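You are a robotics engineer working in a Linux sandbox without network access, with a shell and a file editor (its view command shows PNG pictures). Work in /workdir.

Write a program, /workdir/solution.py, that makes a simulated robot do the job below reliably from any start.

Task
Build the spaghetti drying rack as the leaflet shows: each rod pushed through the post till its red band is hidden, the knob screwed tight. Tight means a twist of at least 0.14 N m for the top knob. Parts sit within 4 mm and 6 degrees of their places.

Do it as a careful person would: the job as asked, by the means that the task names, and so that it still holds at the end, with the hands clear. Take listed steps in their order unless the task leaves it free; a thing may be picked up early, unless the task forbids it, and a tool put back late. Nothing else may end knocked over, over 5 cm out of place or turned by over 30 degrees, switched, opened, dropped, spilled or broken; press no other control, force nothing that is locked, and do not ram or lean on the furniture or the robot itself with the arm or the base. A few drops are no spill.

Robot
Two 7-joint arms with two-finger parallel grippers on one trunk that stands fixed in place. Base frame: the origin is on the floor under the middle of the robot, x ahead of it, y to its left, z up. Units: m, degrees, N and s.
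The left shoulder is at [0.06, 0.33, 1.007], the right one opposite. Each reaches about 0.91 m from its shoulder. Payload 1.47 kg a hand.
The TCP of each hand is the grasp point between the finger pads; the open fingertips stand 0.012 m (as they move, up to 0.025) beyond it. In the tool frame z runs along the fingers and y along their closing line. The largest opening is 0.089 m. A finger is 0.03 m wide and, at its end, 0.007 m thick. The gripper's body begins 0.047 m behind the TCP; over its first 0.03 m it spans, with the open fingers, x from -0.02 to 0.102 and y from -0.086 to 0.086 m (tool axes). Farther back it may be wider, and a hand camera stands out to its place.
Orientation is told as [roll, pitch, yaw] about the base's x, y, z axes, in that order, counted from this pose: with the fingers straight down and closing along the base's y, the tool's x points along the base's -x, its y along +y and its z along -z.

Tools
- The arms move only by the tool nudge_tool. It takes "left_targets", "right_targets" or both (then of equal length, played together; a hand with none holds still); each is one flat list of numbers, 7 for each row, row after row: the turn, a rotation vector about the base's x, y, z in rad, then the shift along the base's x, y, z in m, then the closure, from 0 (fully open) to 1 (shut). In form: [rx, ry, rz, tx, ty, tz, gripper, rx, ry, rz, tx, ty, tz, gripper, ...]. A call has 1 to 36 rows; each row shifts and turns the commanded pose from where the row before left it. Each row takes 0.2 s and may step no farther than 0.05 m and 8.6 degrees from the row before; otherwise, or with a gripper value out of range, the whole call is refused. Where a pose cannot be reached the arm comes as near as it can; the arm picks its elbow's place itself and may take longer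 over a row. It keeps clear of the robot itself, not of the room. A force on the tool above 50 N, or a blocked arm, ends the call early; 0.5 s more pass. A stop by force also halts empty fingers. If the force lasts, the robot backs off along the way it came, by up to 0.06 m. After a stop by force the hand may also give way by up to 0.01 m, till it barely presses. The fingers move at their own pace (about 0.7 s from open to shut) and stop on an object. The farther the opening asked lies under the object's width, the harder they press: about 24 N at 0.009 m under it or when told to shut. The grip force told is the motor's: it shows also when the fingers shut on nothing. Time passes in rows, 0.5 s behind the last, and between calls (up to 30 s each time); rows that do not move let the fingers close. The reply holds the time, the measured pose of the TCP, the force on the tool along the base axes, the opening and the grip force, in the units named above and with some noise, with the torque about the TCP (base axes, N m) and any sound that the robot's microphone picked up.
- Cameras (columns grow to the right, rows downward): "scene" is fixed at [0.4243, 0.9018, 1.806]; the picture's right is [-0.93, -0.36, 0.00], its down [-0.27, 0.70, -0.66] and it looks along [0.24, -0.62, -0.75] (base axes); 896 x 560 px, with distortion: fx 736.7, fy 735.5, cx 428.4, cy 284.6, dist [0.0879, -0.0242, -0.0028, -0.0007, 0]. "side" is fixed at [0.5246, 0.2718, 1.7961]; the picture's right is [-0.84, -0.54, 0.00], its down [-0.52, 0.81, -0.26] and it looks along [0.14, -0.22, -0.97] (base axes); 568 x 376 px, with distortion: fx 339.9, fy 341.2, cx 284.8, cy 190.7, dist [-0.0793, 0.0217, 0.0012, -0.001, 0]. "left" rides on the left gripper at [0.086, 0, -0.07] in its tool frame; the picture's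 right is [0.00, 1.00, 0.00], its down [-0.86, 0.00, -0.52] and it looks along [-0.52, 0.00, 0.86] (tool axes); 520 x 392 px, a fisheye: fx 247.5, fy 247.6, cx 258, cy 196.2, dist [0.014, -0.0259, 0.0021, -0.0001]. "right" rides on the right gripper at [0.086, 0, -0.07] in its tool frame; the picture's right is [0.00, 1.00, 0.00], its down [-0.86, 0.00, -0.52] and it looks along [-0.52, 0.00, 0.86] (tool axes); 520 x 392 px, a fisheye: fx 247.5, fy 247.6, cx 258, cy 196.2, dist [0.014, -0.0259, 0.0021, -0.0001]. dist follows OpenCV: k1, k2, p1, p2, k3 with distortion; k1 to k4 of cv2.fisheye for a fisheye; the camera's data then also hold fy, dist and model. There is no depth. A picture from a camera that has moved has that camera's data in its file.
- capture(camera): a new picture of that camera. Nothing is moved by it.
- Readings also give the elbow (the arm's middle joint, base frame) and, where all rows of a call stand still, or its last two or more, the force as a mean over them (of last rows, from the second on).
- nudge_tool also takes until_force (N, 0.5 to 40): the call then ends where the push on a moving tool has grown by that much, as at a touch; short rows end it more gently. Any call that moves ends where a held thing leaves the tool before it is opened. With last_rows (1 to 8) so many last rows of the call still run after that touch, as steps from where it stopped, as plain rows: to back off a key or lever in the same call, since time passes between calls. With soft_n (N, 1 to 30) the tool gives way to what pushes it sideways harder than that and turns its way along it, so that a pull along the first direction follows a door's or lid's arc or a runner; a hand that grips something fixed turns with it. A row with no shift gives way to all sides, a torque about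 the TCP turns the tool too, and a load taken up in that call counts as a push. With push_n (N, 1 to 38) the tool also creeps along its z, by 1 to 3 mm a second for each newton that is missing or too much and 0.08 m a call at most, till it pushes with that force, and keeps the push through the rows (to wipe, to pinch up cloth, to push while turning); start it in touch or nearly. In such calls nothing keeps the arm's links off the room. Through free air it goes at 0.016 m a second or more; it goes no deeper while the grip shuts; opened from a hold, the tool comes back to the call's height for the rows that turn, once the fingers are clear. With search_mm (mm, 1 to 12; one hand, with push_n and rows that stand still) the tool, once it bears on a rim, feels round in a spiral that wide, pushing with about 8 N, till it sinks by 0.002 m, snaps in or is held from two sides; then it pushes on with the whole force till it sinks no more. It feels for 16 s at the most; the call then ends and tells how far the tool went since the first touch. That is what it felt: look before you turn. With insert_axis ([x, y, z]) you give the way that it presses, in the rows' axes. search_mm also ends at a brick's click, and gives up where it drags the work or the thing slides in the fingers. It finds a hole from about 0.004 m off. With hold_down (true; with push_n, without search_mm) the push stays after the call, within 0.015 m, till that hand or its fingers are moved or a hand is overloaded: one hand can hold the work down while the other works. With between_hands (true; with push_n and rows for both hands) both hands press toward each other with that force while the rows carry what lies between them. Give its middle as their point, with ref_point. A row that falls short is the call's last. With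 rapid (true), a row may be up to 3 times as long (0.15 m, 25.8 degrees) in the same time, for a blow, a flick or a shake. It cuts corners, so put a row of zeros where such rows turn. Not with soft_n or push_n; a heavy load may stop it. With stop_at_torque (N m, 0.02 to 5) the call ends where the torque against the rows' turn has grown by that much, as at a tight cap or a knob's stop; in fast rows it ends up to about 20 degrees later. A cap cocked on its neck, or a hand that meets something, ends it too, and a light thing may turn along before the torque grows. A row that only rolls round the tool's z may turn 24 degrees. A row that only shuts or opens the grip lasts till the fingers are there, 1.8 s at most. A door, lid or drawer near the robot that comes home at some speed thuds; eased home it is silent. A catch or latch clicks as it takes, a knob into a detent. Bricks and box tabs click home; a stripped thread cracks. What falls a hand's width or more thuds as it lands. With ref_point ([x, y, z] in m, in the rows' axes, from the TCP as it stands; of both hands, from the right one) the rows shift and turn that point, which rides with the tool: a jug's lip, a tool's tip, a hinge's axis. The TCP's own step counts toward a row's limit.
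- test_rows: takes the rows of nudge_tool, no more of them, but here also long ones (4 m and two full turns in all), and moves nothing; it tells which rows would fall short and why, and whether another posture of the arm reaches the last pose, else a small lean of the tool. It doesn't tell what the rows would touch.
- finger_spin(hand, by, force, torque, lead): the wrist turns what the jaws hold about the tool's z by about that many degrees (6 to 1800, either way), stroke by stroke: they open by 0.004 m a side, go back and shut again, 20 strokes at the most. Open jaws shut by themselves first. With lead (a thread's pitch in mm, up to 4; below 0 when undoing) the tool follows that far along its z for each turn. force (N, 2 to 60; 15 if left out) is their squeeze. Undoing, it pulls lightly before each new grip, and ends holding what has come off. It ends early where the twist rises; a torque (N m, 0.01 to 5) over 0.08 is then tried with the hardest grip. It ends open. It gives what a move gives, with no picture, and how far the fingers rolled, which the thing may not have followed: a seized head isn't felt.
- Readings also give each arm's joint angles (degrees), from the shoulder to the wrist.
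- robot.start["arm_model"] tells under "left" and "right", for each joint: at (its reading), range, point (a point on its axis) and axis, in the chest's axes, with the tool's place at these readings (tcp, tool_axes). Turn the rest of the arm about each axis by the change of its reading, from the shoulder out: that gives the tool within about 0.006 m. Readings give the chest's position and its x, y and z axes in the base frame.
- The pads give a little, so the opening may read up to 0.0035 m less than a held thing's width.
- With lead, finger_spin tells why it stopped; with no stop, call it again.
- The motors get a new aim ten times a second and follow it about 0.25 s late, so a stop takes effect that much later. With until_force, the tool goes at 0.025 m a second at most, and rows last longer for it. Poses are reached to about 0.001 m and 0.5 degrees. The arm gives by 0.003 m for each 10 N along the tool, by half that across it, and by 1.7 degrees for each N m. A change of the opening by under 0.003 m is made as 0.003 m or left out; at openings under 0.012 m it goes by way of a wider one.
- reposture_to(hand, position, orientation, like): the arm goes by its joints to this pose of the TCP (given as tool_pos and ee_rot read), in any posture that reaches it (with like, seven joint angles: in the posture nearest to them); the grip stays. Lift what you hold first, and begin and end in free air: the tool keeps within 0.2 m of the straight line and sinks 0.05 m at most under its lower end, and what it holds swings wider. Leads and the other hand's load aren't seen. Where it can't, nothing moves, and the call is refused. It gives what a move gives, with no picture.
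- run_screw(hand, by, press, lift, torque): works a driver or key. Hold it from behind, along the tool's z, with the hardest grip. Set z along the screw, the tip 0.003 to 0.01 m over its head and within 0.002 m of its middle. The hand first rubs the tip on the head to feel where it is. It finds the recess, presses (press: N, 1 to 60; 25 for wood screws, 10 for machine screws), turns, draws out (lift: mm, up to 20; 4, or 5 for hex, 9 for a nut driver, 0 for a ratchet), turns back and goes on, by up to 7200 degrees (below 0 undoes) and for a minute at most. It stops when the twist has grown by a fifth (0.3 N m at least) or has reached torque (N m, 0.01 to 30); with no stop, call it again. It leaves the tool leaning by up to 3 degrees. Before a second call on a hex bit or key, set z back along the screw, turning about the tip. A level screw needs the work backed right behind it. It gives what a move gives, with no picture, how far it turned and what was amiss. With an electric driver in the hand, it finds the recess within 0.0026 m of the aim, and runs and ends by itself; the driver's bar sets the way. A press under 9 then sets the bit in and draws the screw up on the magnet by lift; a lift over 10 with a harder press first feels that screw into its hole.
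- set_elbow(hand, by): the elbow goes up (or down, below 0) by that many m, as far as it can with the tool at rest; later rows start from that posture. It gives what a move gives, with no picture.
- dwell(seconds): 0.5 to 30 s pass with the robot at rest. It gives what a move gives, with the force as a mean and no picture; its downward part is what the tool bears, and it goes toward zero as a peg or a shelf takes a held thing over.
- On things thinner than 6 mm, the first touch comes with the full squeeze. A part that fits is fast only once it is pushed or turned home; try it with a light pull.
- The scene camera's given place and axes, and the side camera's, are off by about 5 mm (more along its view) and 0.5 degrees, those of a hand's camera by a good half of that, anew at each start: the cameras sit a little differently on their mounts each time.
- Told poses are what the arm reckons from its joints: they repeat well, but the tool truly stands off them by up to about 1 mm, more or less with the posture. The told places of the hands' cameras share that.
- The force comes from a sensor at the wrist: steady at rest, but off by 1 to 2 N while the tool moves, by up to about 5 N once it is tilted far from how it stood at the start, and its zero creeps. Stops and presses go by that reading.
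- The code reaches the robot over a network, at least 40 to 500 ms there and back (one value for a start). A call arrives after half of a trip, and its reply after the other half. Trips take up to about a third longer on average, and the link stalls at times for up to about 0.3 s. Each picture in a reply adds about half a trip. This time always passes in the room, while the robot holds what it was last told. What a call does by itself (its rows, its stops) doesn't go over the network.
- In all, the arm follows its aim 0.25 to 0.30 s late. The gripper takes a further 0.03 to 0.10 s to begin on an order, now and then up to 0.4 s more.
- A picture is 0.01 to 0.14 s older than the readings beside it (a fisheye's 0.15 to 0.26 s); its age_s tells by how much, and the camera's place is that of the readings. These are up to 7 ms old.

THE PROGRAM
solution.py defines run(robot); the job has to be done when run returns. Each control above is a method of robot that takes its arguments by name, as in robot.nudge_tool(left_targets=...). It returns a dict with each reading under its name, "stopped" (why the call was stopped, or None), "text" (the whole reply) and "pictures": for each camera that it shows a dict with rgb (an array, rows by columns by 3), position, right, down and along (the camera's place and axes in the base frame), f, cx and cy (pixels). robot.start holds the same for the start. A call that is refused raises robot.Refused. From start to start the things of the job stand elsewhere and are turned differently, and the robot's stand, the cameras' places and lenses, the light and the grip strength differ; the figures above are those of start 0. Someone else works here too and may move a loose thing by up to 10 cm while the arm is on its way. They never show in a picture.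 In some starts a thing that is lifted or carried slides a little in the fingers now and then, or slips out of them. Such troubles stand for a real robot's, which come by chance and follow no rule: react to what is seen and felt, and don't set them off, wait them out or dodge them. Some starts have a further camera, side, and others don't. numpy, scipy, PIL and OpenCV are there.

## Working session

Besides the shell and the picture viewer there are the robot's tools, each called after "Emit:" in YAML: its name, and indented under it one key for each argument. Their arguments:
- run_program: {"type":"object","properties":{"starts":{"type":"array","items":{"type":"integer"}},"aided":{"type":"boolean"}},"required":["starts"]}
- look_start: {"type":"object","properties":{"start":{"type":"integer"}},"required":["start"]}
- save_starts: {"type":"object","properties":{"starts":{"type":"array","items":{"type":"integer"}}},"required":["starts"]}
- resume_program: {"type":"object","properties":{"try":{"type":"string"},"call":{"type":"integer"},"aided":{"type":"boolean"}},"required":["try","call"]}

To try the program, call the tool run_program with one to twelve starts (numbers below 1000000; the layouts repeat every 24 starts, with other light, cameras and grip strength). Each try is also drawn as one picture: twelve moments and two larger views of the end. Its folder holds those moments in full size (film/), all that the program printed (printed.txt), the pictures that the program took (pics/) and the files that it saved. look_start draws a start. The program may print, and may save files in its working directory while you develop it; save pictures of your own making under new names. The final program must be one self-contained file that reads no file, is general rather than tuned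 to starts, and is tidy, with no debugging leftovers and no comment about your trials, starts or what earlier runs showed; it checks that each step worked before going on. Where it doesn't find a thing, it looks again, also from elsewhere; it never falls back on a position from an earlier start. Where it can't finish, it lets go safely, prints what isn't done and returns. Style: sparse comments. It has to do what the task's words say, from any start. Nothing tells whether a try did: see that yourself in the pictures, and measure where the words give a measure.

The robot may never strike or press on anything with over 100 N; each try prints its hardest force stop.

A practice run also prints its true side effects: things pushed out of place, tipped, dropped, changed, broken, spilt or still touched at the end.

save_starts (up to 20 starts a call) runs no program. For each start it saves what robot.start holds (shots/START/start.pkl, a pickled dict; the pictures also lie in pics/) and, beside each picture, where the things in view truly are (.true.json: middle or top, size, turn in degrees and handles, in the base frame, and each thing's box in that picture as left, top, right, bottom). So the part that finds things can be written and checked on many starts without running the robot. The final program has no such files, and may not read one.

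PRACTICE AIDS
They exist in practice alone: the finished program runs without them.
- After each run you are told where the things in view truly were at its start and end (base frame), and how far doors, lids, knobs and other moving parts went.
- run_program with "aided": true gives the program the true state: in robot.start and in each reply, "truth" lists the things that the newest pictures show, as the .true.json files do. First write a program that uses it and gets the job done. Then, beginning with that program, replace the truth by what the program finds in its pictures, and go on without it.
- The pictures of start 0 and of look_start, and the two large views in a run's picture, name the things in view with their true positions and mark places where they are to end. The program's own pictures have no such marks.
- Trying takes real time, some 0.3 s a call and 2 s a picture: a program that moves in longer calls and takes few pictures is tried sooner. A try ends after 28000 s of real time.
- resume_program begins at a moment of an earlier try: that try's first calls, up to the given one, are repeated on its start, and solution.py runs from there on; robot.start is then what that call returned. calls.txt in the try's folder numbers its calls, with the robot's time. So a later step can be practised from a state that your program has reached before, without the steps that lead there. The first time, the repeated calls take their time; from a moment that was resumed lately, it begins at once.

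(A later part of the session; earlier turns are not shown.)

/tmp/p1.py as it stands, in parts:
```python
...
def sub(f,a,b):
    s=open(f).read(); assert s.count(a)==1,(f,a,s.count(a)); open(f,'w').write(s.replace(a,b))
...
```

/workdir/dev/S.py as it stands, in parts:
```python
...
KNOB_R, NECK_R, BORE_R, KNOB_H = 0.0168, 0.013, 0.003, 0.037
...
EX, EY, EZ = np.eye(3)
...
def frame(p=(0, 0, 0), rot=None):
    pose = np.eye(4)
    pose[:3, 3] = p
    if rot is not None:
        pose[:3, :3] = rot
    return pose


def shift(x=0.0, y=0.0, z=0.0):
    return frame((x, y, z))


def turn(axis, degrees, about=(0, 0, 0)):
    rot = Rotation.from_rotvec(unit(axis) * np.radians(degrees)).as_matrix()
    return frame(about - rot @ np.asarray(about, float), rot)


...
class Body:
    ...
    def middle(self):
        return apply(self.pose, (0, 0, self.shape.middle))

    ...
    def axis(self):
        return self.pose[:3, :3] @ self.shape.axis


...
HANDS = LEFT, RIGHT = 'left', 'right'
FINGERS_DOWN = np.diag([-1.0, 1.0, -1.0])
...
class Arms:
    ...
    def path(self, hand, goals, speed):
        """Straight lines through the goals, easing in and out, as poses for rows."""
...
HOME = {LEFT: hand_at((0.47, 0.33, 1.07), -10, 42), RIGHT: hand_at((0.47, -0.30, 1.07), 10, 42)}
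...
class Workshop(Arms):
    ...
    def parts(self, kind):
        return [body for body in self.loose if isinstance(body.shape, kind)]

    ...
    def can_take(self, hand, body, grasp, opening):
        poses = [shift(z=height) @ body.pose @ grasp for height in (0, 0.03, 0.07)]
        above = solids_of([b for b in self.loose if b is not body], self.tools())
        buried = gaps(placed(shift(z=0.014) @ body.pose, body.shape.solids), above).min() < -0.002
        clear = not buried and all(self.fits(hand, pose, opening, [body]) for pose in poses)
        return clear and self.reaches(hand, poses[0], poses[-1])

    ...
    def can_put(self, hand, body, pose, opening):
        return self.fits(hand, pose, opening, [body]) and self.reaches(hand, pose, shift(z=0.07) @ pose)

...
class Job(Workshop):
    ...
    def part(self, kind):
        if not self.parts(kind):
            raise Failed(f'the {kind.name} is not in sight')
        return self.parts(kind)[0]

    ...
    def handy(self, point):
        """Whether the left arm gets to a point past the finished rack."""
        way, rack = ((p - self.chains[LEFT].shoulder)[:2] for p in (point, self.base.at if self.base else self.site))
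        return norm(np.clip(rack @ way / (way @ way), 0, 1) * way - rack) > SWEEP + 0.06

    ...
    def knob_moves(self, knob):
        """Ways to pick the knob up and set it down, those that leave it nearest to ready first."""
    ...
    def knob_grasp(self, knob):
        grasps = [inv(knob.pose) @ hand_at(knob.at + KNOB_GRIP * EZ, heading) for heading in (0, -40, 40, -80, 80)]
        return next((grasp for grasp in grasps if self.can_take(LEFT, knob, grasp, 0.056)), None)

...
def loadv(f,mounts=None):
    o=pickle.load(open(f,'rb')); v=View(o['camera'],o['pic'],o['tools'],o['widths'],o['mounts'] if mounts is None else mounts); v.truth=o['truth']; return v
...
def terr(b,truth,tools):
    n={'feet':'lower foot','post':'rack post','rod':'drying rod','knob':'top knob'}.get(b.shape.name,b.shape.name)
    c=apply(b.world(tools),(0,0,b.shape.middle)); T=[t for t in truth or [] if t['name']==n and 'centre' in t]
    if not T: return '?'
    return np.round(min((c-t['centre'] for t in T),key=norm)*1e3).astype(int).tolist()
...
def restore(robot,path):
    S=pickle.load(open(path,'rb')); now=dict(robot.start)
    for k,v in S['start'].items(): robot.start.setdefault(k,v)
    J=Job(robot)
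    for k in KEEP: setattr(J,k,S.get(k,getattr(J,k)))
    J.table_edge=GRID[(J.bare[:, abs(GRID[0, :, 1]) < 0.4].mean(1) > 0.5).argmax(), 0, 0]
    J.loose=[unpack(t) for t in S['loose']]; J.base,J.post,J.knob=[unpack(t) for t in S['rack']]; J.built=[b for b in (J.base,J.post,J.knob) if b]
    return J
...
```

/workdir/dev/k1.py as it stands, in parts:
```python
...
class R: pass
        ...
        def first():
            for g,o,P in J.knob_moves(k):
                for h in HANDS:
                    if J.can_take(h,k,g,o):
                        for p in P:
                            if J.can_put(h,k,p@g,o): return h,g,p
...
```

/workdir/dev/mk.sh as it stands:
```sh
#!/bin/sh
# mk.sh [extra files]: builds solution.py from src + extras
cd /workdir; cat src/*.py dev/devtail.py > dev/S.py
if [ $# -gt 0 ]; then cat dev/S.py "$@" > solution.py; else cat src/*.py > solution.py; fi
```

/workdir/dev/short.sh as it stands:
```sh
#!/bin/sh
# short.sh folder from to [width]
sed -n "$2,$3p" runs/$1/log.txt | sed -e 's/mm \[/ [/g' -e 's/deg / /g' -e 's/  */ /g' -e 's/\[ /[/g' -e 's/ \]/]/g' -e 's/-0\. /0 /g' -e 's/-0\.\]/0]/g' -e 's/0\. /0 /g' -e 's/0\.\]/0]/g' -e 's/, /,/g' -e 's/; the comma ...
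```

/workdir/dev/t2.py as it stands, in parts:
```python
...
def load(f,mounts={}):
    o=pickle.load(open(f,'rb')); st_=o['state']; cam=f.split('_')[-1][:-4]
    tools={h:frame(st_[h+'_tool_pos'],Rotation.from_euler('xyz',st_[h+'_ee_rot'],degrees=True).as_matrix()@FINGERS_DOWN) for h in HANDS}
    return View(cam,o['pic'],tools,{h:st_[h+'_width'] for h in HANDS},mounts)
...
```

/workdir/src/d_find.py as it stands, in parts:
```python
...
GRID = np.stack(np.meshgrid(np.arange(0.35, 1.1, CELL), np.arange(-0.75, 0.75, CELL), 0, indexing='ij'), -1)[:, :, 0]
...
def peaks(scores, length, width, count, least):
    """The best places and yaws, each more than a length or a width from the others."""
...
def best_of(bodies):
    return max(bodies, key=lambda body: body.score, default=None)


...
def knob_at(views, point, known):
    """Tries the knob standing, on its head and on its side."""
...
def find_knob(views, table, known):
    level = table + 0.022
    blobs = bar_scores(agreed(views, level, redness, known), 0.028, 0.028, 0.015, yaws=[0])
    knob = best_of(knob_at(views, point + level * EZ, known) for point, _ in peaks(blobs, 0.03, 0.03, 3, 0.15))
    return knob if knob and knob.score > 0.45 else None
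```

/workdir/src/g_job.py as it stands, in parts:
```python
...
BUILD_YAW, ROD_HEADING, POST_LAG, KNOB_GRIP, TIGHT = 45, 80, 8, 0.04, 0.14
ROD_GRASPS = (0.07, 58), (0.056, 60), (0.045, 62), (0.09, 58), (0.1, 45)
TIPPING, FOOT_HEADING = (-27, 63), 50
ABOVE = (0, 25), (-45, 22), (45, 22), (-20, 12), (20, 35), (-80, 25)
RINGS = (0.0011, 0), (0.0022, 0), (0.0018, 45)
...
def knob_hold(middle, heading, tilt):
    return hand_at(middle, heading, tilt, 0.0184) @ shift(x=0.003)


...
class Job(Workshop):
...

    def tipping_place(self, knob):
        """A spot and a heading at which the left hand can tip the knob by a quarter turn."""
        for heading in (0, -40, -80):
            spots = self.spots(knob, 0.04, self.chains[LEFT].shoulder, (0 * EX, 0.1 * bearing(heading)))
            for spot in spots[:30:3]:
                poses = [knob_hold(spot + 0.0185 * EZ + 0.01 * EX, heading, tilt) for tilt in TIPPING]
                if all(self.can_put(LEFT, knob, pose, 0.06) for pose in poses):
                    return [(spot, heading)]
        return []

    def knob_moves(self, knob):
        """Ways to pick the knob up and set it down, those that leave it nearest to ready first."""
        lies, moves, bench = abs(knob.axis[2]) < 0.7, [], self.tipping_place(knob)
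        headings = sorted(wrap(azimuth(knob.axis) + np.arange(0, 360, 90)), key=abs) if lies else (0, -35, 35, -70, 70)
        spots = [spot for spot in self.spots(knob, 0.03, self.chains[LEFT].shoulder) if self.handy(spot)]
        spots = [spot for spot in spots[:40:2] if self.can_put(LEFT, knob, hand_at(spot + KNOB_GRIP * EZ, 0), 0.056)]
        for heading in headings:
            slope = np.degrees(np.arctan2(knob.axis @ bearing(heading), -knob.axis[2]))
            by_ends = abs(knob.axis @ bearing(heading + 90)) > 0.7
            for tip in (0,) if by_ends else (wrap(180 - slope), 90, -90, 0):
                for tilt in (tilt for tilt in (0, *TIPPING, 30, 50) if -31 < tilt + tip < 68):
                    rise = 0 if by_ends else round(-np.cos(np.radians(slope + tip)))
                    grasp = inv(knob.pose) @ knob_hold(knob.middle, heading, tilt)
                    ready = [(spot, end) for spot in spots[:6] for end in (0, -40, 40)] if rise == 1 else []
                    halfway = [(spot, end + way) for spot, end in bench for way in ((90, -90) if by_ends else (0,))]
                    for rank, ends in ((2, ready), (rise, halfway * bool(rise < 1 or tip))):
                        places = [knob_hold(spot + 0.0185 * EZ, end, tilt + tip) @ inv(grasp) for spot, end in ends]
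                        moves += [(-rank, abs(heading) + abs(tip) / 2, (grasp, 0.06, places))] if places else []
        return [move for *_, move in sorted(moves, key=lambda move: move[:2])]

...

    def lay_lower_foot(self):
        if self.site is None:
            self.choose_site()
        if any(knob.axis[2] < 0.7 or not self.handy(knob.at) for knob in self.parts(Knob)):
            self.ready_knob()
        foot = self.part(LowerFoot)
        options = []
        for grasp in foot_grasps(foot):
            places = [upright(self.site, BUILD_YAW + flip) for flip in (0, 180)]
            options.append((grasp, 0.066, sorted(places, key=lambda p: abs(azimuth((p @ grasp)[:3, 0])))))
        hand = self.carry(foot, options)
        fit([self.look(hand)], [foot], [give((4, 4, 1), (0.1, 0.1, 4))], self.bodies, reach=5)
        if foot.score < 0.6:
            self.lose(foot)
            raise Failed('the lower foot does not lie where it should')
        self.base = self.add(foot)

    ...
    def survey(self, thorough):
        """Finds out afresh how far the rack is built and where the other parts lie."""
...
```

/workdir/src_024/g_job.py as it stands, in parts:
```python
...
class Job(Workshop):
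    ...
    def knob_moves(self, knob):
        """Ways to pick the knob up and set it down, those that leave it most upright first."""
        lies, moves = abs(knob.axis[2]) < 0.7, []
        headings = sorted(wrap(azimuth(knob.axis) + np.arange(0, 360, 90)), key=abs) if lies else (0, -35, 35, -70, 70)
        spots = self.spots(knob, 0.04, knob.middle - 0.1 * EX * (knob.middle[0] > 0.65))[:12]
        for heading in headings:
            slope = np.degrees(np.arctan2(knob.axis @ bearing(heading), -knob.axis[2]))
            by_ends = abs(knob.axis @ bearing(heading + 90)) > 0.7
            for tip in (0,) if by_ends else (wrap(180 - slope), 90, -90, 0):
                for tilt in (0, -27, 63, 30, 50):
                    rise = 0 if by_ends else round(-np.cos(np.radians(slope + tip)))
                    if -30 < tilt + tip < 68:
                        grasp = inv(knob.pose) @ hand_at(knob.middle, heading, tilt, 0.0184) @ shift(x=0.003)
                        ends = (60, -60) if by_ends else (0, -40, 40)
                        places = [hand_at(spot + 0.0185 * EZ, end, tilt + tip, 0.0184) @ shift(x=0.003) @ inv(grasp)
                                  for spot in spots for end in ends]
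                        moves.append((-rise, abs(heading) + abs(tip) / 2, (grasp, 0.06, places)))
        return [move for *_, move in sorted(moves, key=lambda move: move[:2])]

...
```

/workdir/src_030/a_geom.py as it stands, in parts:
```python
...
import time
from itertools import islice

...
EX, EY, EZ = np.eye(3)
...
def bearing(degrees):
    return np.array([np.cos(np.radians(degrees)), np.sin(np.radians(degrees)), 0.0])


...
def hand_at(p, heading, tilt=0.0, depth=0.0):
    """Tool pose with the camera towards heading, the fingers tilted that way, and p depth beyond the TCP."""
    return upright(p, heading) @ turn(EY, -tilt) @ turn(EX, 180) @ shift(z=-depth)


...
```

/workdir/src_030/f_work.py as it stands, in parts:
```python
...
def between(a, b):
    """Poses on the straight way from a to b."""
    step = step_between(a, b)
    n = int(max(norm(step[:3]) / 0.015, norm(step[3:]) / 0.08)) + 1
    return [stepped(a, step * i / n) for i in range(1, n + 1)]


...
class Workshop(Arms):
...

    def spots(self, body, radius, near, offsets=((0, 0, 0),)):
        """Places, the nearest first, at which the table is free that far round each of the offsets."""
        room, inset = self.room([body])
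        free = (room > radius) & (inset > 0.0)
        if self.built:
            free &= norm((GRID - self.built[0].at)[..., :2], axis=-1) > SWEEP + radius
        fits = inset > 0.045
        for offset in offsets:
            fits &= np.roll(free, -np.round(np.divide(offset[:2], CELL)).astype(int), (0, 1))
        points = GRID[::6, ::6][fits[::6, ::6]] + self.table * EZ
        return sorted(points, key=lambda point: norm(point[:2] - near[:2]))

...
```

View /workdir/runs/033_start152/film.png

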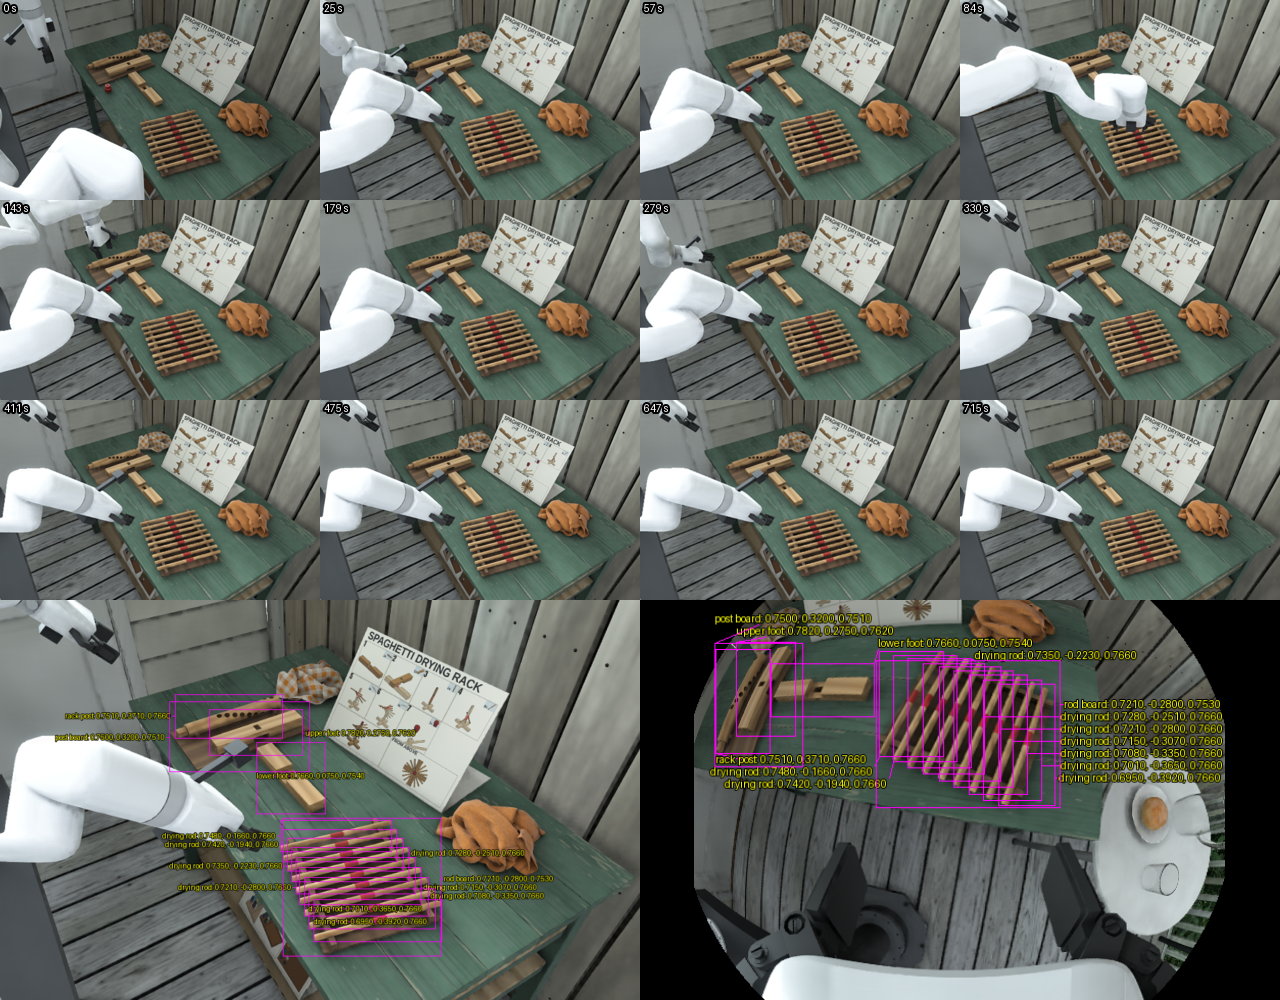

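```bash
cd /workdir; sh dev/short.sh 033_start148 203 262 150; echo; sh dev/short.sh 033_start144 206 222 150
```

```text
 v113 rack 0.59 [0.5 0.1 0] [0 0 -0.2] err ?; 0.92 [0.2 -0.1 0.3] [0.1 -0.1 -0.3] err ?; tilt 0.1
 feel right 17 went 16.4 False F[0 0 0.1]
 v115 rack 0.92 [-0.4 0.6 0] [0 0 0.1] err ?; 0.88 [-0.1 0.1 -0.6] [0.1 -0.1 -0.5] err ?; tilt 0.1
 band 0
STEP rod 9 870.5 call 399
 v116 rack 0.91 [0 0 0] [0 0 0.1] err ?; 0.88 [0.2 0.1 -0.1] [0 0 0.7] err ?; tilt 0.3
 spin -15 lift 0.005 -> -15; hand 70
 v117 refit rod 0.96 [1.3 0.2 -1.8] [0.1 -0.3 0] err ?
 v118 refit rod 0.97 [-0.2 -0.1 0.1] [0 0 0] err ?
 feel right 30 went 26.2 True F[1.3 0.1 0.6]
 v119 hold rod 0.89 moved [-0.2 0.4 -0.2] [-0.2 -0.2 0.1] err ? w0.0116
 [call 412 nudge_tool t894.0] stopped in row 4 (right hand): the held thing left the tool 
Trouble with rod 9: the right hand did not arrive (stopped in row 4 (right hand): the held thing left the tool).
 feel left 60 went 60.3 False F[-0.1 0 -0.6]
 v122 rack 0.96 [-0.6 -0.3 0] [0 0 0.3] err ?; 0.84 [-0.2 0.3 1.1] [0.3 0.3 0] err ?; tilt 0.2
 band 0
 v124 survey [('fee',0.96,'?'),('pos',0.84,'?'),('kno',0.83,'?')] rods 1
STEP rod 9 928.0 call 427
 v125 rack 0.95 [0.1 0.4 0] [0 0 0] err ?; 0.88 [0.6 0.2 -0.9] [-0.1 -0.2 0.4] err ?; tilt 0.3
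 v126 rack 0.97 [0.1 -0.2 0] [0 0 0] err ?; 0.82 [0 0.2 -0.2] [0 0 0] err ?; tilt 0.2
 v127 refit rod 0.97 [-0.1 0.3 -0.4] [-0.1 0 0] err ?
 v128 refit rod 0.97 [0.1 -0.1 0.1] [0.1 0 0] err ?
 feel right 30 went 23.4 True F[0.4 -0.4 0.6]
 feel right 6 went 0.1 True F[-0.1 0.1 0.8]
 v129 refit rod 0.96 [-0.1 0.5 -0.2] [0.1 0 0] err ?
 v130 refit rod 0.96 [0.2 0.1 -0.2] [0.1 0 0] err ?
 feel right 30 went 30.5 False F[0.4 0.1 0]
 [call 453 nudge_tool t983.4] stopped in row 6 (right hand): the held thing left the tool 
Trouble with rod 9: the right hand did not arrive (stopped in row 6 (right hand): the held thing left the tool).
 feel left 60 went 60.3 False F[-0.2 0.2 -0.5]
 v133 rack 0.97 [0 -0.2 -0.1] [0 0 0] err ?; 0.83 [-0.6 0 1.] [0.2 0.2 -0.2] err ?; tilt 0.3
 band 0
 v139 survey [('fee',0.97,'?'),('pos',0.83,'?'),('kno',0.84,'?')] rods 1
STEP rod 9 1043.6 call 478
 v140 rack 0.95 [0.1 0.5 0] [0 0 0] err ?; 0.84 [0.5 0.2 -0.7] [-0.2 -0.2 0.1] err ?; tilt 0.2
 v141 rack 0.97 [0 -0.2 0] [0 0 0] err ?; 0.79 [0.1 0.1 -0.3] [0 0 0] err ?; tilt 0.2
 v142 refit rod 0.96 [0.2 0.4 -0.2] [0 0 0] err ?
 v143 refit rod 0.97 [0 -0.1 -0.4] [0 0 0] err ?
 feel right 30 went 27.3 True F[0.6 0 0.4]
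 [call 494 nudge_tool t1084.5] stopped in row 5 (right hand): the held thing left the tool 
Trouble with rod 9: the right hand did not arrive (stopped in row 5 (right hand): the held thing left the tool).
 feel left 60 went 59.5 False F[-0.2 0.1 -0.9]
 v146 rack 0.95 [-0.3 -0.3 -0.1] [0 0 0] err ?; 0.85 [-0.7 -0.2 0.9] [0.1 0.2 0.2] err ?; tilt 0.2
 band 0
 v152 survey [('fee',0.95,'?'),('pos',0.85,'?'),('kno',0.86,'?')] rods 1
STEP rod 9 1144.8 call 519
 v153 rack 0.96 [0.3 0.3 0] [0 0 0.1] err ?; 0.81 [0.3 0.1 -0.7] [-0.1 -0.1 -0.3] err ?; tilt 0.2
 v154 rack 0.97 [-0.2 0 0] [0 0 0] err ?; 0.82 [-0.2 0.2 -0.3] [0 0 0.1] err ?; tilt 0.1
 v155 refit rod 0.97 [0.2 0 -0.2] [-0.1 0.1 0] err ?
 v156 refit rod 0.97 [-0.2 0.2 -0.1] [0 0 0] err ?
 feel right 30 went 22.5 True F[0.6 -0.3 0.4]
 feel right 6 went 0.2 True F[0.4 -0.4 0.5]
 v157 refit rod 0.97 [0 -0.1 0] [0 0 0] err ?
 v158 refit rod 0.97 [0 0.2 -0.2] [0 0 0] err ?
 feel right 30 went 29.7 False F[1.1 0 2.7]
 v159 hold rod 0.88 moved [0.2 0.3 0] [-0.1 -0.2 0] err ? w0.0116
 v160 hold rod 0.92 moved [0.4 -0.5 0.5] [0.2 0.1 -0.1] err ? w0.0116
 v160 rack 0.97 [0.3 -0.9 0] [0 0 -0.1] err ?; 0.81 [0 0 0.3] [-0.2 0.1 0] err ?; tilt 0.1
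 v161 hold rod 0.90 moved [0.1 -0.1 0.2] [0 0 0] err ? w0.0116
 v161 rack 0.96 [0.4 0 0] [0 0 0] err ?; 0.84 [0.1 -0.1 0.2] [0 0 0.6] err ?; tilt 0.1

STEP rod 8 821.3 call 415
 v124 rack 0.99 [-0.3 -0.2 0] [0 0 -0.4] err ?; 0.87 [-0.4 -0.1 -0.4] [0.1 0.4 0.7] err ?; tilt 0.2
 v125 rack 0.98 [0.1 0 0] [0 0 0] err ?; 0.84 [0.2 -0.1 -0.1] [0 -0.1 -0.5] err ?; tilt 0.2
 spin -29 lift 0.0 -> -23; hand 87
 v126 refit rod 0.97 [2.3 -0.1 -1.6] [0.1 -0.3 0] err ?
 v127 refit rod 0.96 [-0.4 0.1 0] [0 0 0] err ?
 feel right 30 went 27.9 True F[0.4 0.1 0.6]
 [call 432 nudge_tool t847.2] stopped in row 6 (right hand): the held thing left the tool 
Trouble with rod 8: the right hand did not arrive (stopped in row 6 (right hand): the held thing left the tool).
 repose right True [-99,-29,52,80,-124,-85,137] [-128,45,153,116,-32,64,18]
 feel left 60 went 59.8 False F[0.1 0 0.2]
 v130 rack 0.95 [0.5 1. 0.1] [0 0 -0.1] err ?; 0.87 [-0.3 0 -0.5] [-0.1 0.1 0.3] err ?; tilt 0.1
 band 0
 v132 survey [('fee',0.95,'?'),('pos',0.87,'?'),('kno',0.91,'?')] rods 2
STEP rod 8 886.3 call 450
 v133 rack 0.96 [-0.4 -0.6 0] [0 0 0] err ?; 0.88 [-0.4 -0.3 0.4] [-0.1 0.1 0.2] err ?; tilt 0.1
 v134 rack 0.99 [0.2 -0.1 0] [0 0 0] err ?; 0.84 [-0.2 0 0] [0 0.1 -0.3] err ?; tilt 0.2
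```

View /workdir/dev/v/a.png

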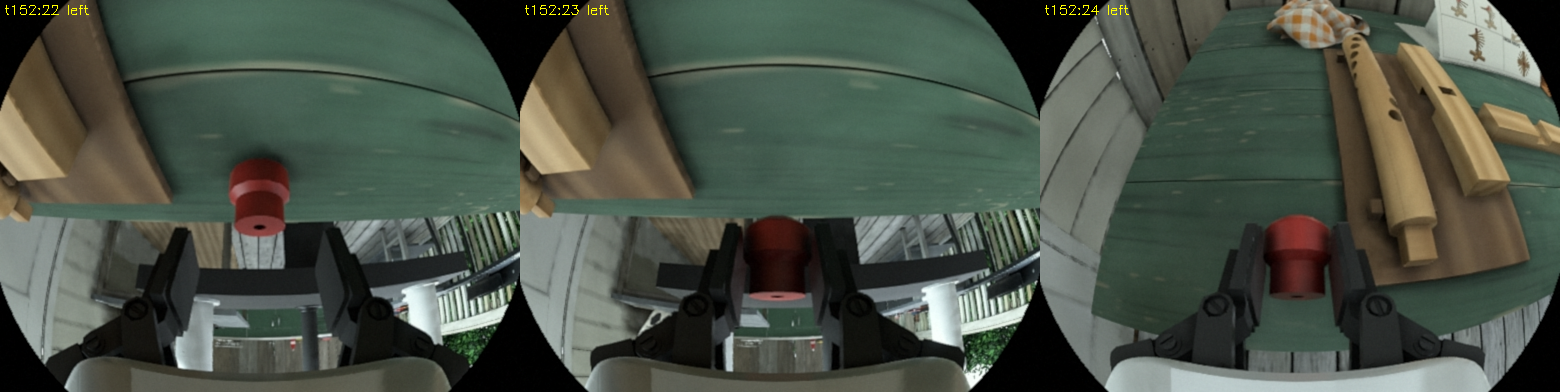

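```bash
cd /workdir; cp -r src src_033
cd dev; cat > w1.py <<'EOF'
from S import *
import S,glob,sys,time as T_
class Rob:
    Refused=KeyError
def job(run):
    st=sorted(glob.glob(run+'/s*.pkl'),key=lambda s:int(s.split('/s')[-1][:-4]))[0]
    r=Rob(); r.start=dict(pickle.load(open(st,'rb'))['start']); J=restore(r,st)
    for h in HANDS:
        J.reading[h+'_tool_pos']=HOME[h][:3,3]; J.reading[h+'_ee_rot']=Rotation.from_matrix(HOME[h][:3,:3]@FINGERS_DOWN).as_euler('xyz',degrees=True)
    return J
if __name__=='__main__':
  for run in sorted(glob.glob('../runs/029_*')+glob.glob('../runs/030_*')+glob.glob('../runs/033_*')):
    J=job(run); S._cs(J)
    if not J.parts(Knob): print(run[-3:],'no knob'); continue
    knob=J.part(Knob); out=[]; t=T_.time()
    for _ in range(4):
        if abs(knob.axis[2])>.7: knob.pose=frame(knob.middle)@turn(EX,0 if knob.axis[2]>0 else 180)@shift(z=-KNOB_H/2)
        if knob.axis[2]>.7 and J.handy(knob.at) and J.knob_grasp(knob) is not None: break
        def pick():
            for g,o,ps in J.knob_moves(knob):
                for h in HANDS:
                    if J.can_take(h,knob,g,o):
                        for p in ps:
                            if J.can_put(h,knob,p@g,o): return h,p,g
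        r=pick()
        if not r: out.append('NONE'); break
        knob.pose=r[1]; out.append(f"{r[0][0]} {np.round(knob.middle[:2],2)} in{(knob.middle[0]-J.table_edge)*100:.0f} ax{np.round(knob.axis,1)}")
    if out: print(run[-3:],int(run[-3:])%24,*out,sep=' | ',end=f' {T_.time()-t:.0f}s\n')
EOF
python3 w1.py
```

```text
120 | 0 | l [0.53 0.22] in5 ax[ 1. -0. -0.] | l [0.53 0.51] in4 ax[ 0. -0.  1.] 1s
121 | 1 | l [0.53 0.51] in5 ax[0. 0. 1.] 1s
126 | 6 | l [0.53 0.44] in5 ax[0. 0. 1.] 1s
127 | 7 | l [0.53 0.53] in5 ax[ 1. -0. -0.] | l [0.53 0.51] in4 ax[ 0. -0.  1.] 1s
128 | 8 | l [0.58 0.47] in5 ax[ 1. -0. -0.] | l [0.58 0.46] in5 ax[ 0. -0.  1.] 1s
132 | 12 | l [0.53 0.44] in5 ax[0. 0. 1.] 1s
135 | 15 | l [0.55 0.55] in6 ax[0. 0. 1.] 1s
136 | 16 | l [0.55 0.51] in6 ax[0. 0. 1.] 1s
137 | 17 | l [0.55 0.11] in6 ax[ 1. -0. -0.] | l [0.55 0.51] in6 ax[ 0. -0.  1.] 1s
138 | 18 | NONE 1s
140 | 20 | l [0.53 0.22] in5 ax[ 1. -0. -0.] | l [0.53 0.51] in4 ax[ 0. -0.  1.] 1s
144 | 0 | l [0.55 0.51] in6 ax[ 1. -0. -0.] | l [0.55 0.51] in6 ax[ 0. -0.  1.] 1s
145 | 1 | l [0.53 0.51] in5 ax[0. 0. 1.] 1s
150 | 6 | l [0.53 0.44] in5 ax[0. 0. 1.] 1s
151 | 7 | l [0.55 0.51] in6 ax[ 1. -0. -0.] | l [0.55 0.51] in6 ax[ 0. -0.  1.] 1s
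152 | 8 | l [0.58 0.46] in6 ax[ 1. -0. -0.] | l [0.58 0.46] in6 ax[ 0. -0.  1.] 1s
```

```bash
cd /workdir; sh dev/short.sh 030_start138 3 22 150; cat > /tmp/e.py <<'EOF'
exec(open('/tmp/p1.py').read())
f='src/f_work.py'
sub(f,"def spots(self, body, radius, near, offsets=((0, 0, 0),)):","def spots(self, body, radius, near, offsets=((0, 0, 0),), from_edge=0.045):")
sub(f,"        fits = inset > 0.045\n","        fits = inset > from_edge\n")
f='src/g_job.py'
sub(f,"TIPPING, FOOT_HEADING = (-27, 63), 50\n","TIPPING, FOOT_HEADING, FROM_EDGE = (-27, 63), 50, (0.13, 0.1, 0.075, 0.045)\n")
between(f,"    def tipping_place(self, knob):","    def knob_moves(",'''    def tipping_place(self, knob):
        """A spot, well in from the table's edge, and a heading at which the left hand can tip the knob over."""
        for inset, heading in product(FROM_EDGE, (0, -40, -80)):
            spots = self.spots(knob, 0.04, self.chains[LEFT].shoulder, (0 * EX, 0.1 * bearing(heading)), inset)
            for spot in spots[:30:3]:
                poses = [knob_hold(spot + 0.0185 * EZ + 0.01 * EX, heading, tilt) for tilt in TIPPING]
                if all(self.can_put(LEFT, knob, pose, 0.06) for pose in poses):
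                    return [(spot, heading)]
        return []

    def waiting_places(self, knob):
        """Spots at which the left hand can take the knob later, those well in from the table's edge first."""
        for inset in FROM_EDGE:
            spots = [s for s in self.spots(knob, 0.03, self.chains[LEFT].shoulder, from_edge=inset) if self.handy(s)]
            free = (s for s in spots[:40:2] if self.can_put(LEFT, knob, hand_at(s + (0.01, 0, KNOB_GRIP), 0), 0.056))
            yield from islice(free, 4)

''')
between(f,"        spots = [spot for spot in self.spots(knob, 0.03, self.chains[LEFT].shoulder) if self.handy(spot)]","        for heading in headings:","""        spots = list(self.waiting_places(knob))
""")
sub(f,"for spot in spots[:6] for end in","for spot in spots for end in")
sub('src/a_geom.py',"from itertools import islice","from itertools import islice, product")
f='src/d_find.py'
between(f,"    knob = best_of(knob_at(views, point + level * EZ, known) for","    return knob if knob and","""    knobs = [knob_at(views, point + level * EZ, known) for point, _ in peaks(blobs, 0.03, 0.03, 4, 0.15)]
    rods = [body for body in known if isinstance(body.shape, Rod) and body.hand is None]
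    knob = best_of(knob for knob in knobs if all(norm(knob.middle - rod.at) > 0.018 for rod in rods))
""")
EOF
python3 /tmp/e.py; sh dev/mk.sh dev/empty.py; cd dev; python3 w1.py
```

```text
 repose left True [29,-3,-2,105,0,77,-153] [38,-51,-37,151,-42,35,19]
 repose right True [-138,42,158,117,-23,61,12] [-135,43,156,117,-26,62,14]
 knob_at 0.56 mid [0.707 -0.254 0.768] axis [-0.05 0.97 -0.23]
 knob_at 0.43 mid [0.71 -0.311 0.776] axis [0.09 -0.96 0.27]
 knob_at 0.52 mid [0.703 -0.197 0.772] axis [0.05 -1. -0.03]
STEP the lower foot 60.0 call 22
 site [0.596 0.114 0.7398] room 0.162
 knob_at 0.49 mid [0.71 -0.254 0.762] axis [-0.23 0.97 0.02]
Trouble with the lower foot: the knob is not where it was.
 knob_at 0.86 mid [0.823 0.225 0.757] axis [-0.49 -0.87 0.02]
 knob_at 0.50 mid [0.707 -0.225 0.766] axis [-0.33 0.93 0.19]
 knob_at 0.56 mid [0.707 -0.164 0.76] axis [0.18 -0.92 -0.35]
 v16 survey [('upp',0.94,[2,1,-1]),('low',0.95,[1,1,-1]),('pos',0.82,[0,2,0]),('kno',0.86,[2,1,0])] rods 9
STEP the lower foot 121.3 call 38
 knob_at 0.93 mid [0.823 0.225 0.758] axis [-0.5 -0.86 -0.05]
 v19 refit knob 0.94 [0.4 1.2 -0.7] [1.5 -0.9 0] err [2,1,2]
 v20 refit knob 0.95 [0.1 -0.5 0.1] [-0.2 0.4 0] err [2,1,1]
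 feel left 30 went 29.9 False F[0 0.1 0]
 v21 hold knob 0.93 moved [-0.4 -1. 1.] [0.1 0.4 -0.1] err [1,1,1] w0.0368
 v22 hold knob 0.97 moved [1.3 1.6 -1.3] [0 2.2 -1.1] err [1,1,2] w0.0368
120 | 0 | l [0.62 0.58] in14 ax[ 0.8 -0.6 -0. ] | l [0.62 0.51] in14 ax[ 0. -0.  1.] 4s
121 | 1 | l [0.62 0.51] in14 ax[0. 0. 1.] 2s
126 | 6 | l [0.62 0.46] in14 ax[0. 0. 1.] 2s
127 | 7 | l [0.62 0.58] in14 ax[ 0.8 -0.6 -0. ] | l [0.62 0.51] in14 ax[ 0. -0.  1.] 4s
128 | 8 | l [0.64 0.53] in11 ax[ 0.8 -0.6 -0. ] | l [0.67 0.46] in14 ax[ 0. -0.  1.] 7s
132 | 12 | l [0.62 0.46] in14 ax[0. 0. 1.] 2s
135 | 15 | l [0.62 0.55] in13 ax[0. 0. 1.] 2s
136 | 16 | l [0.62 0.51] in13 ax[0. 0. 1.] 3s
137 | 17 | l [0.62 0.58] in13 ax[ 0.8 -0.6 -0. ] | l [0.62 0.51] in13 ax[ 0. -0.  1.] 4s
138 | 18 | NONE 2s
140 | 20 | l [0.62 0.58] in14 ax[ 0.8 -0.6 -0. ] | l [0.62 0.51] in14 ax[ 0. -0.  1.] 4s
144 | 0 | l [0.62 0.58] in13 ax[ 0.8 -0.6 -0. ] | l [0.62 0.51] in13 ax[ 0. -0.  1.] 4s
145 | 1 | l [0.62 0.51] in14 ax[0. 0. 1.] 2s
150 | 6 | l [0.62 0.44] in14 ax[0. 0. 1.] 2s
151 | 7 | l [0.62 0.58] in13 ax[ 0.8 -0.6 -0. ] | l [0.62 0.51] in13 ax[ 0. -0.  1.] 4s
152 | 8 | l [0.64 0.53] in11 ax[ 0.8 -0.6 -0. ] | l [0.67 0.46] in15 ax[ 0. -0.  1.] 8s
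```

```bash
cd /workdir; cat > /tmp/e.py <<'EOF'
exec(open('/tmp/p1.py').read())
f='src/d_find.py'
between(f,"    knobs = [knob_at(views, point + level * EZ, known) for","    return knob if knob and","""    bands = [body.at for body in known if isinstance(body.shape, Rod) and body.hand is None]
    for band in bands:
        blobs[:, norm((GRID - band)[..., :2], axis=-1) < 0.025] = 0
    knobs = [knob_at(views, point + level * EZ, known) for point, _ in peaks(blobs, 0.03, 0.03, 3, 0.1)]
    knob = best_of(knob for knob in knobs if all(norm(knob.middle - band) > 0.018 for band in bands))
""")
f='src/g_job.py'
sub(f,"""    def lay_lower_foot(self):
        if self.site is None:
""","""    def lay_lower_foot(self):
        if not self.parts(Knob):
            self.survey(thorough=True)
        if self.site is None:
""")
EOF
python3 /tmp/e.py; sh dev/mk.sh dev/empty.py; cd dev; cat > w2.py <<'EOF'
from w1 import *
S.knob_at=lambda *a:(R.append(S._ka(*a)),R[-1])[1]
for run in sorted(glob.glob('../runs/029_*')+glob.glob('../runs/030_*')+glob.glob('../runs/033_*')):
    J=job(run); st=min(glob.glob(run+'/s*.pkl'),key=os.path.getmtime)
    vs=[loadv(f,J.mounts) for f in sorted(glob.glob(run+'/v*.pkl')) if os.path.getmtime(f)<=os.path.getmtime(st)]
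    i=max(i for i,v in enumerate(vs) if v.camera=='scene'); vs=[v for v in vs[i-2:] if v.camera!='scene']
    R=[]; k=find_knob(vs,J.table,[b for b in J.loose if not isinstance(b.shape,Knob)])
    old=J.parts(Knob)
    print(run[-3:],len(vs),k and f'{k.score:.2f}',k and old and f'{norm(k.middle-old[0].middle)*1e3:.0f}',k and terr(k,vs[-1].truth or vs[0].truth,{}),[round(float(r.score),2) for r in R if r is not k],end='; ',flush=True)
EOF
python3 w2.py
```

```text
120 8 0.83 0 [-1, 0, 1] []; 121 8 0.78 0 [-1, -1, -1] []; 122 8 0.76 0 [0, 1, -1] []; 123 8 0.80 0 [1, 0, -1] [0.21]; 124 8 0.81 0 [0, -1, 0] []; 125 8 0.83 0 [1, 1, 0] []; 126 8 0.76 0 [-1, 0, 0] []; 127 8 0.82 0 [0, -2, 3] []; 128 8 0.83 0 [2, 1, 2] []; 129 8 0.84 0 [0, 0, 0] []; 130 8 0.77 0 [1, 0, 0] []; 131 8 0.80 0 [0, -1, 0] [0.24]; 132 8 0.81 0 [0, 1, 0] []; 133 8 0.78 0 [1, -1, 0] [0.31]; 134 8 0.79 0 [2, 1, -2] []; 135 8 0.78 0 [1, 2, 0] []; 136 8 0.78 0 [1, 1, 0] []; 137 8 0.85 0 [0, 0, 1] []; 138 8 0.87 493 [1, 0, 1] []; 139 8 0.79 0 [1, 0, 0] []; 140 8 0.84 0 [1, 0, 1] []; 141 8 0.82 0 [1, 0, 0] []; 142 8 0.81 0 [1, 2, 0] []; 143 8 0.79 0 [0, 2, 1] []; 144 8 0.84 0 ? []; 145 8 0.77 0 ? [0.22]; 146 8 0.82 0 ? [0.23]; 147 8 0.84 0 ? []; 148 8 0.85 0 ? []; 149 8 0.82 0 ? []; 150 8 0.73 0 ? []; 151 8 0.83 0 ? []; 152 8 0.60 0 ? []; 153 8 0.82 0 ? []; 154 8 0.82 0 ? [0.35]; 163 8 0.77 0 ? [0.29, 0.22]; 
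```

```bash
cd /workdir; sh dev/mk.sh dev/empty.py; awk 'length>120{print FILENAME": "FNR}' src/*.py; python3 -c "import ast;ast.parse(open('solution.py').read())"; grep -n "def lay_lower_foot" -A8 solution.py; grep -n "^def find_knob" -A10 solution.py
```

```text
1572:    def lay_lower_foot(self):
1573-        if not self.parts(Knob):
1574-            self.survey(thorough=True)
1575-        if self.site is None:
1576-            self.choose_site()
1577-        if any(knob.axis[2] < 0.7 or not self.handy(knob.at) for knob in self.parts(Knob)):
1578-            self.ready_knob()
1579-        foot = self.part(LowerFoot)
1580-        options = []
802:def find_knob(views, table, known):
803-    level = table + 0.022
804-    blobs = bar_scores(agreed(views, level, redness, known), 0.028, 0.028, 0.015, yaws=[0])
805-    bands = [body.at for body in known if isinstance(body.shape, Rod) and body.hand is None]
806-    for band in bands:
807-        blobs[:, norm((GRID - band)[..., :2], axis=-1) < 0.025] = 0
808-    knobs = [knob_at(views, point + level * EZ, known) for point, _ in peaks(blobs, 0.03, 0.03, 3, 0.1)]
809-    knob = best_of(knob for knob in knobs if all(norm(knob.middle - band) > 0.018 for band in bands))
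810-    return knob if knob and knob.score > 0.45 else None
811-
812-# ---------------------------------------------------------------- arms
```

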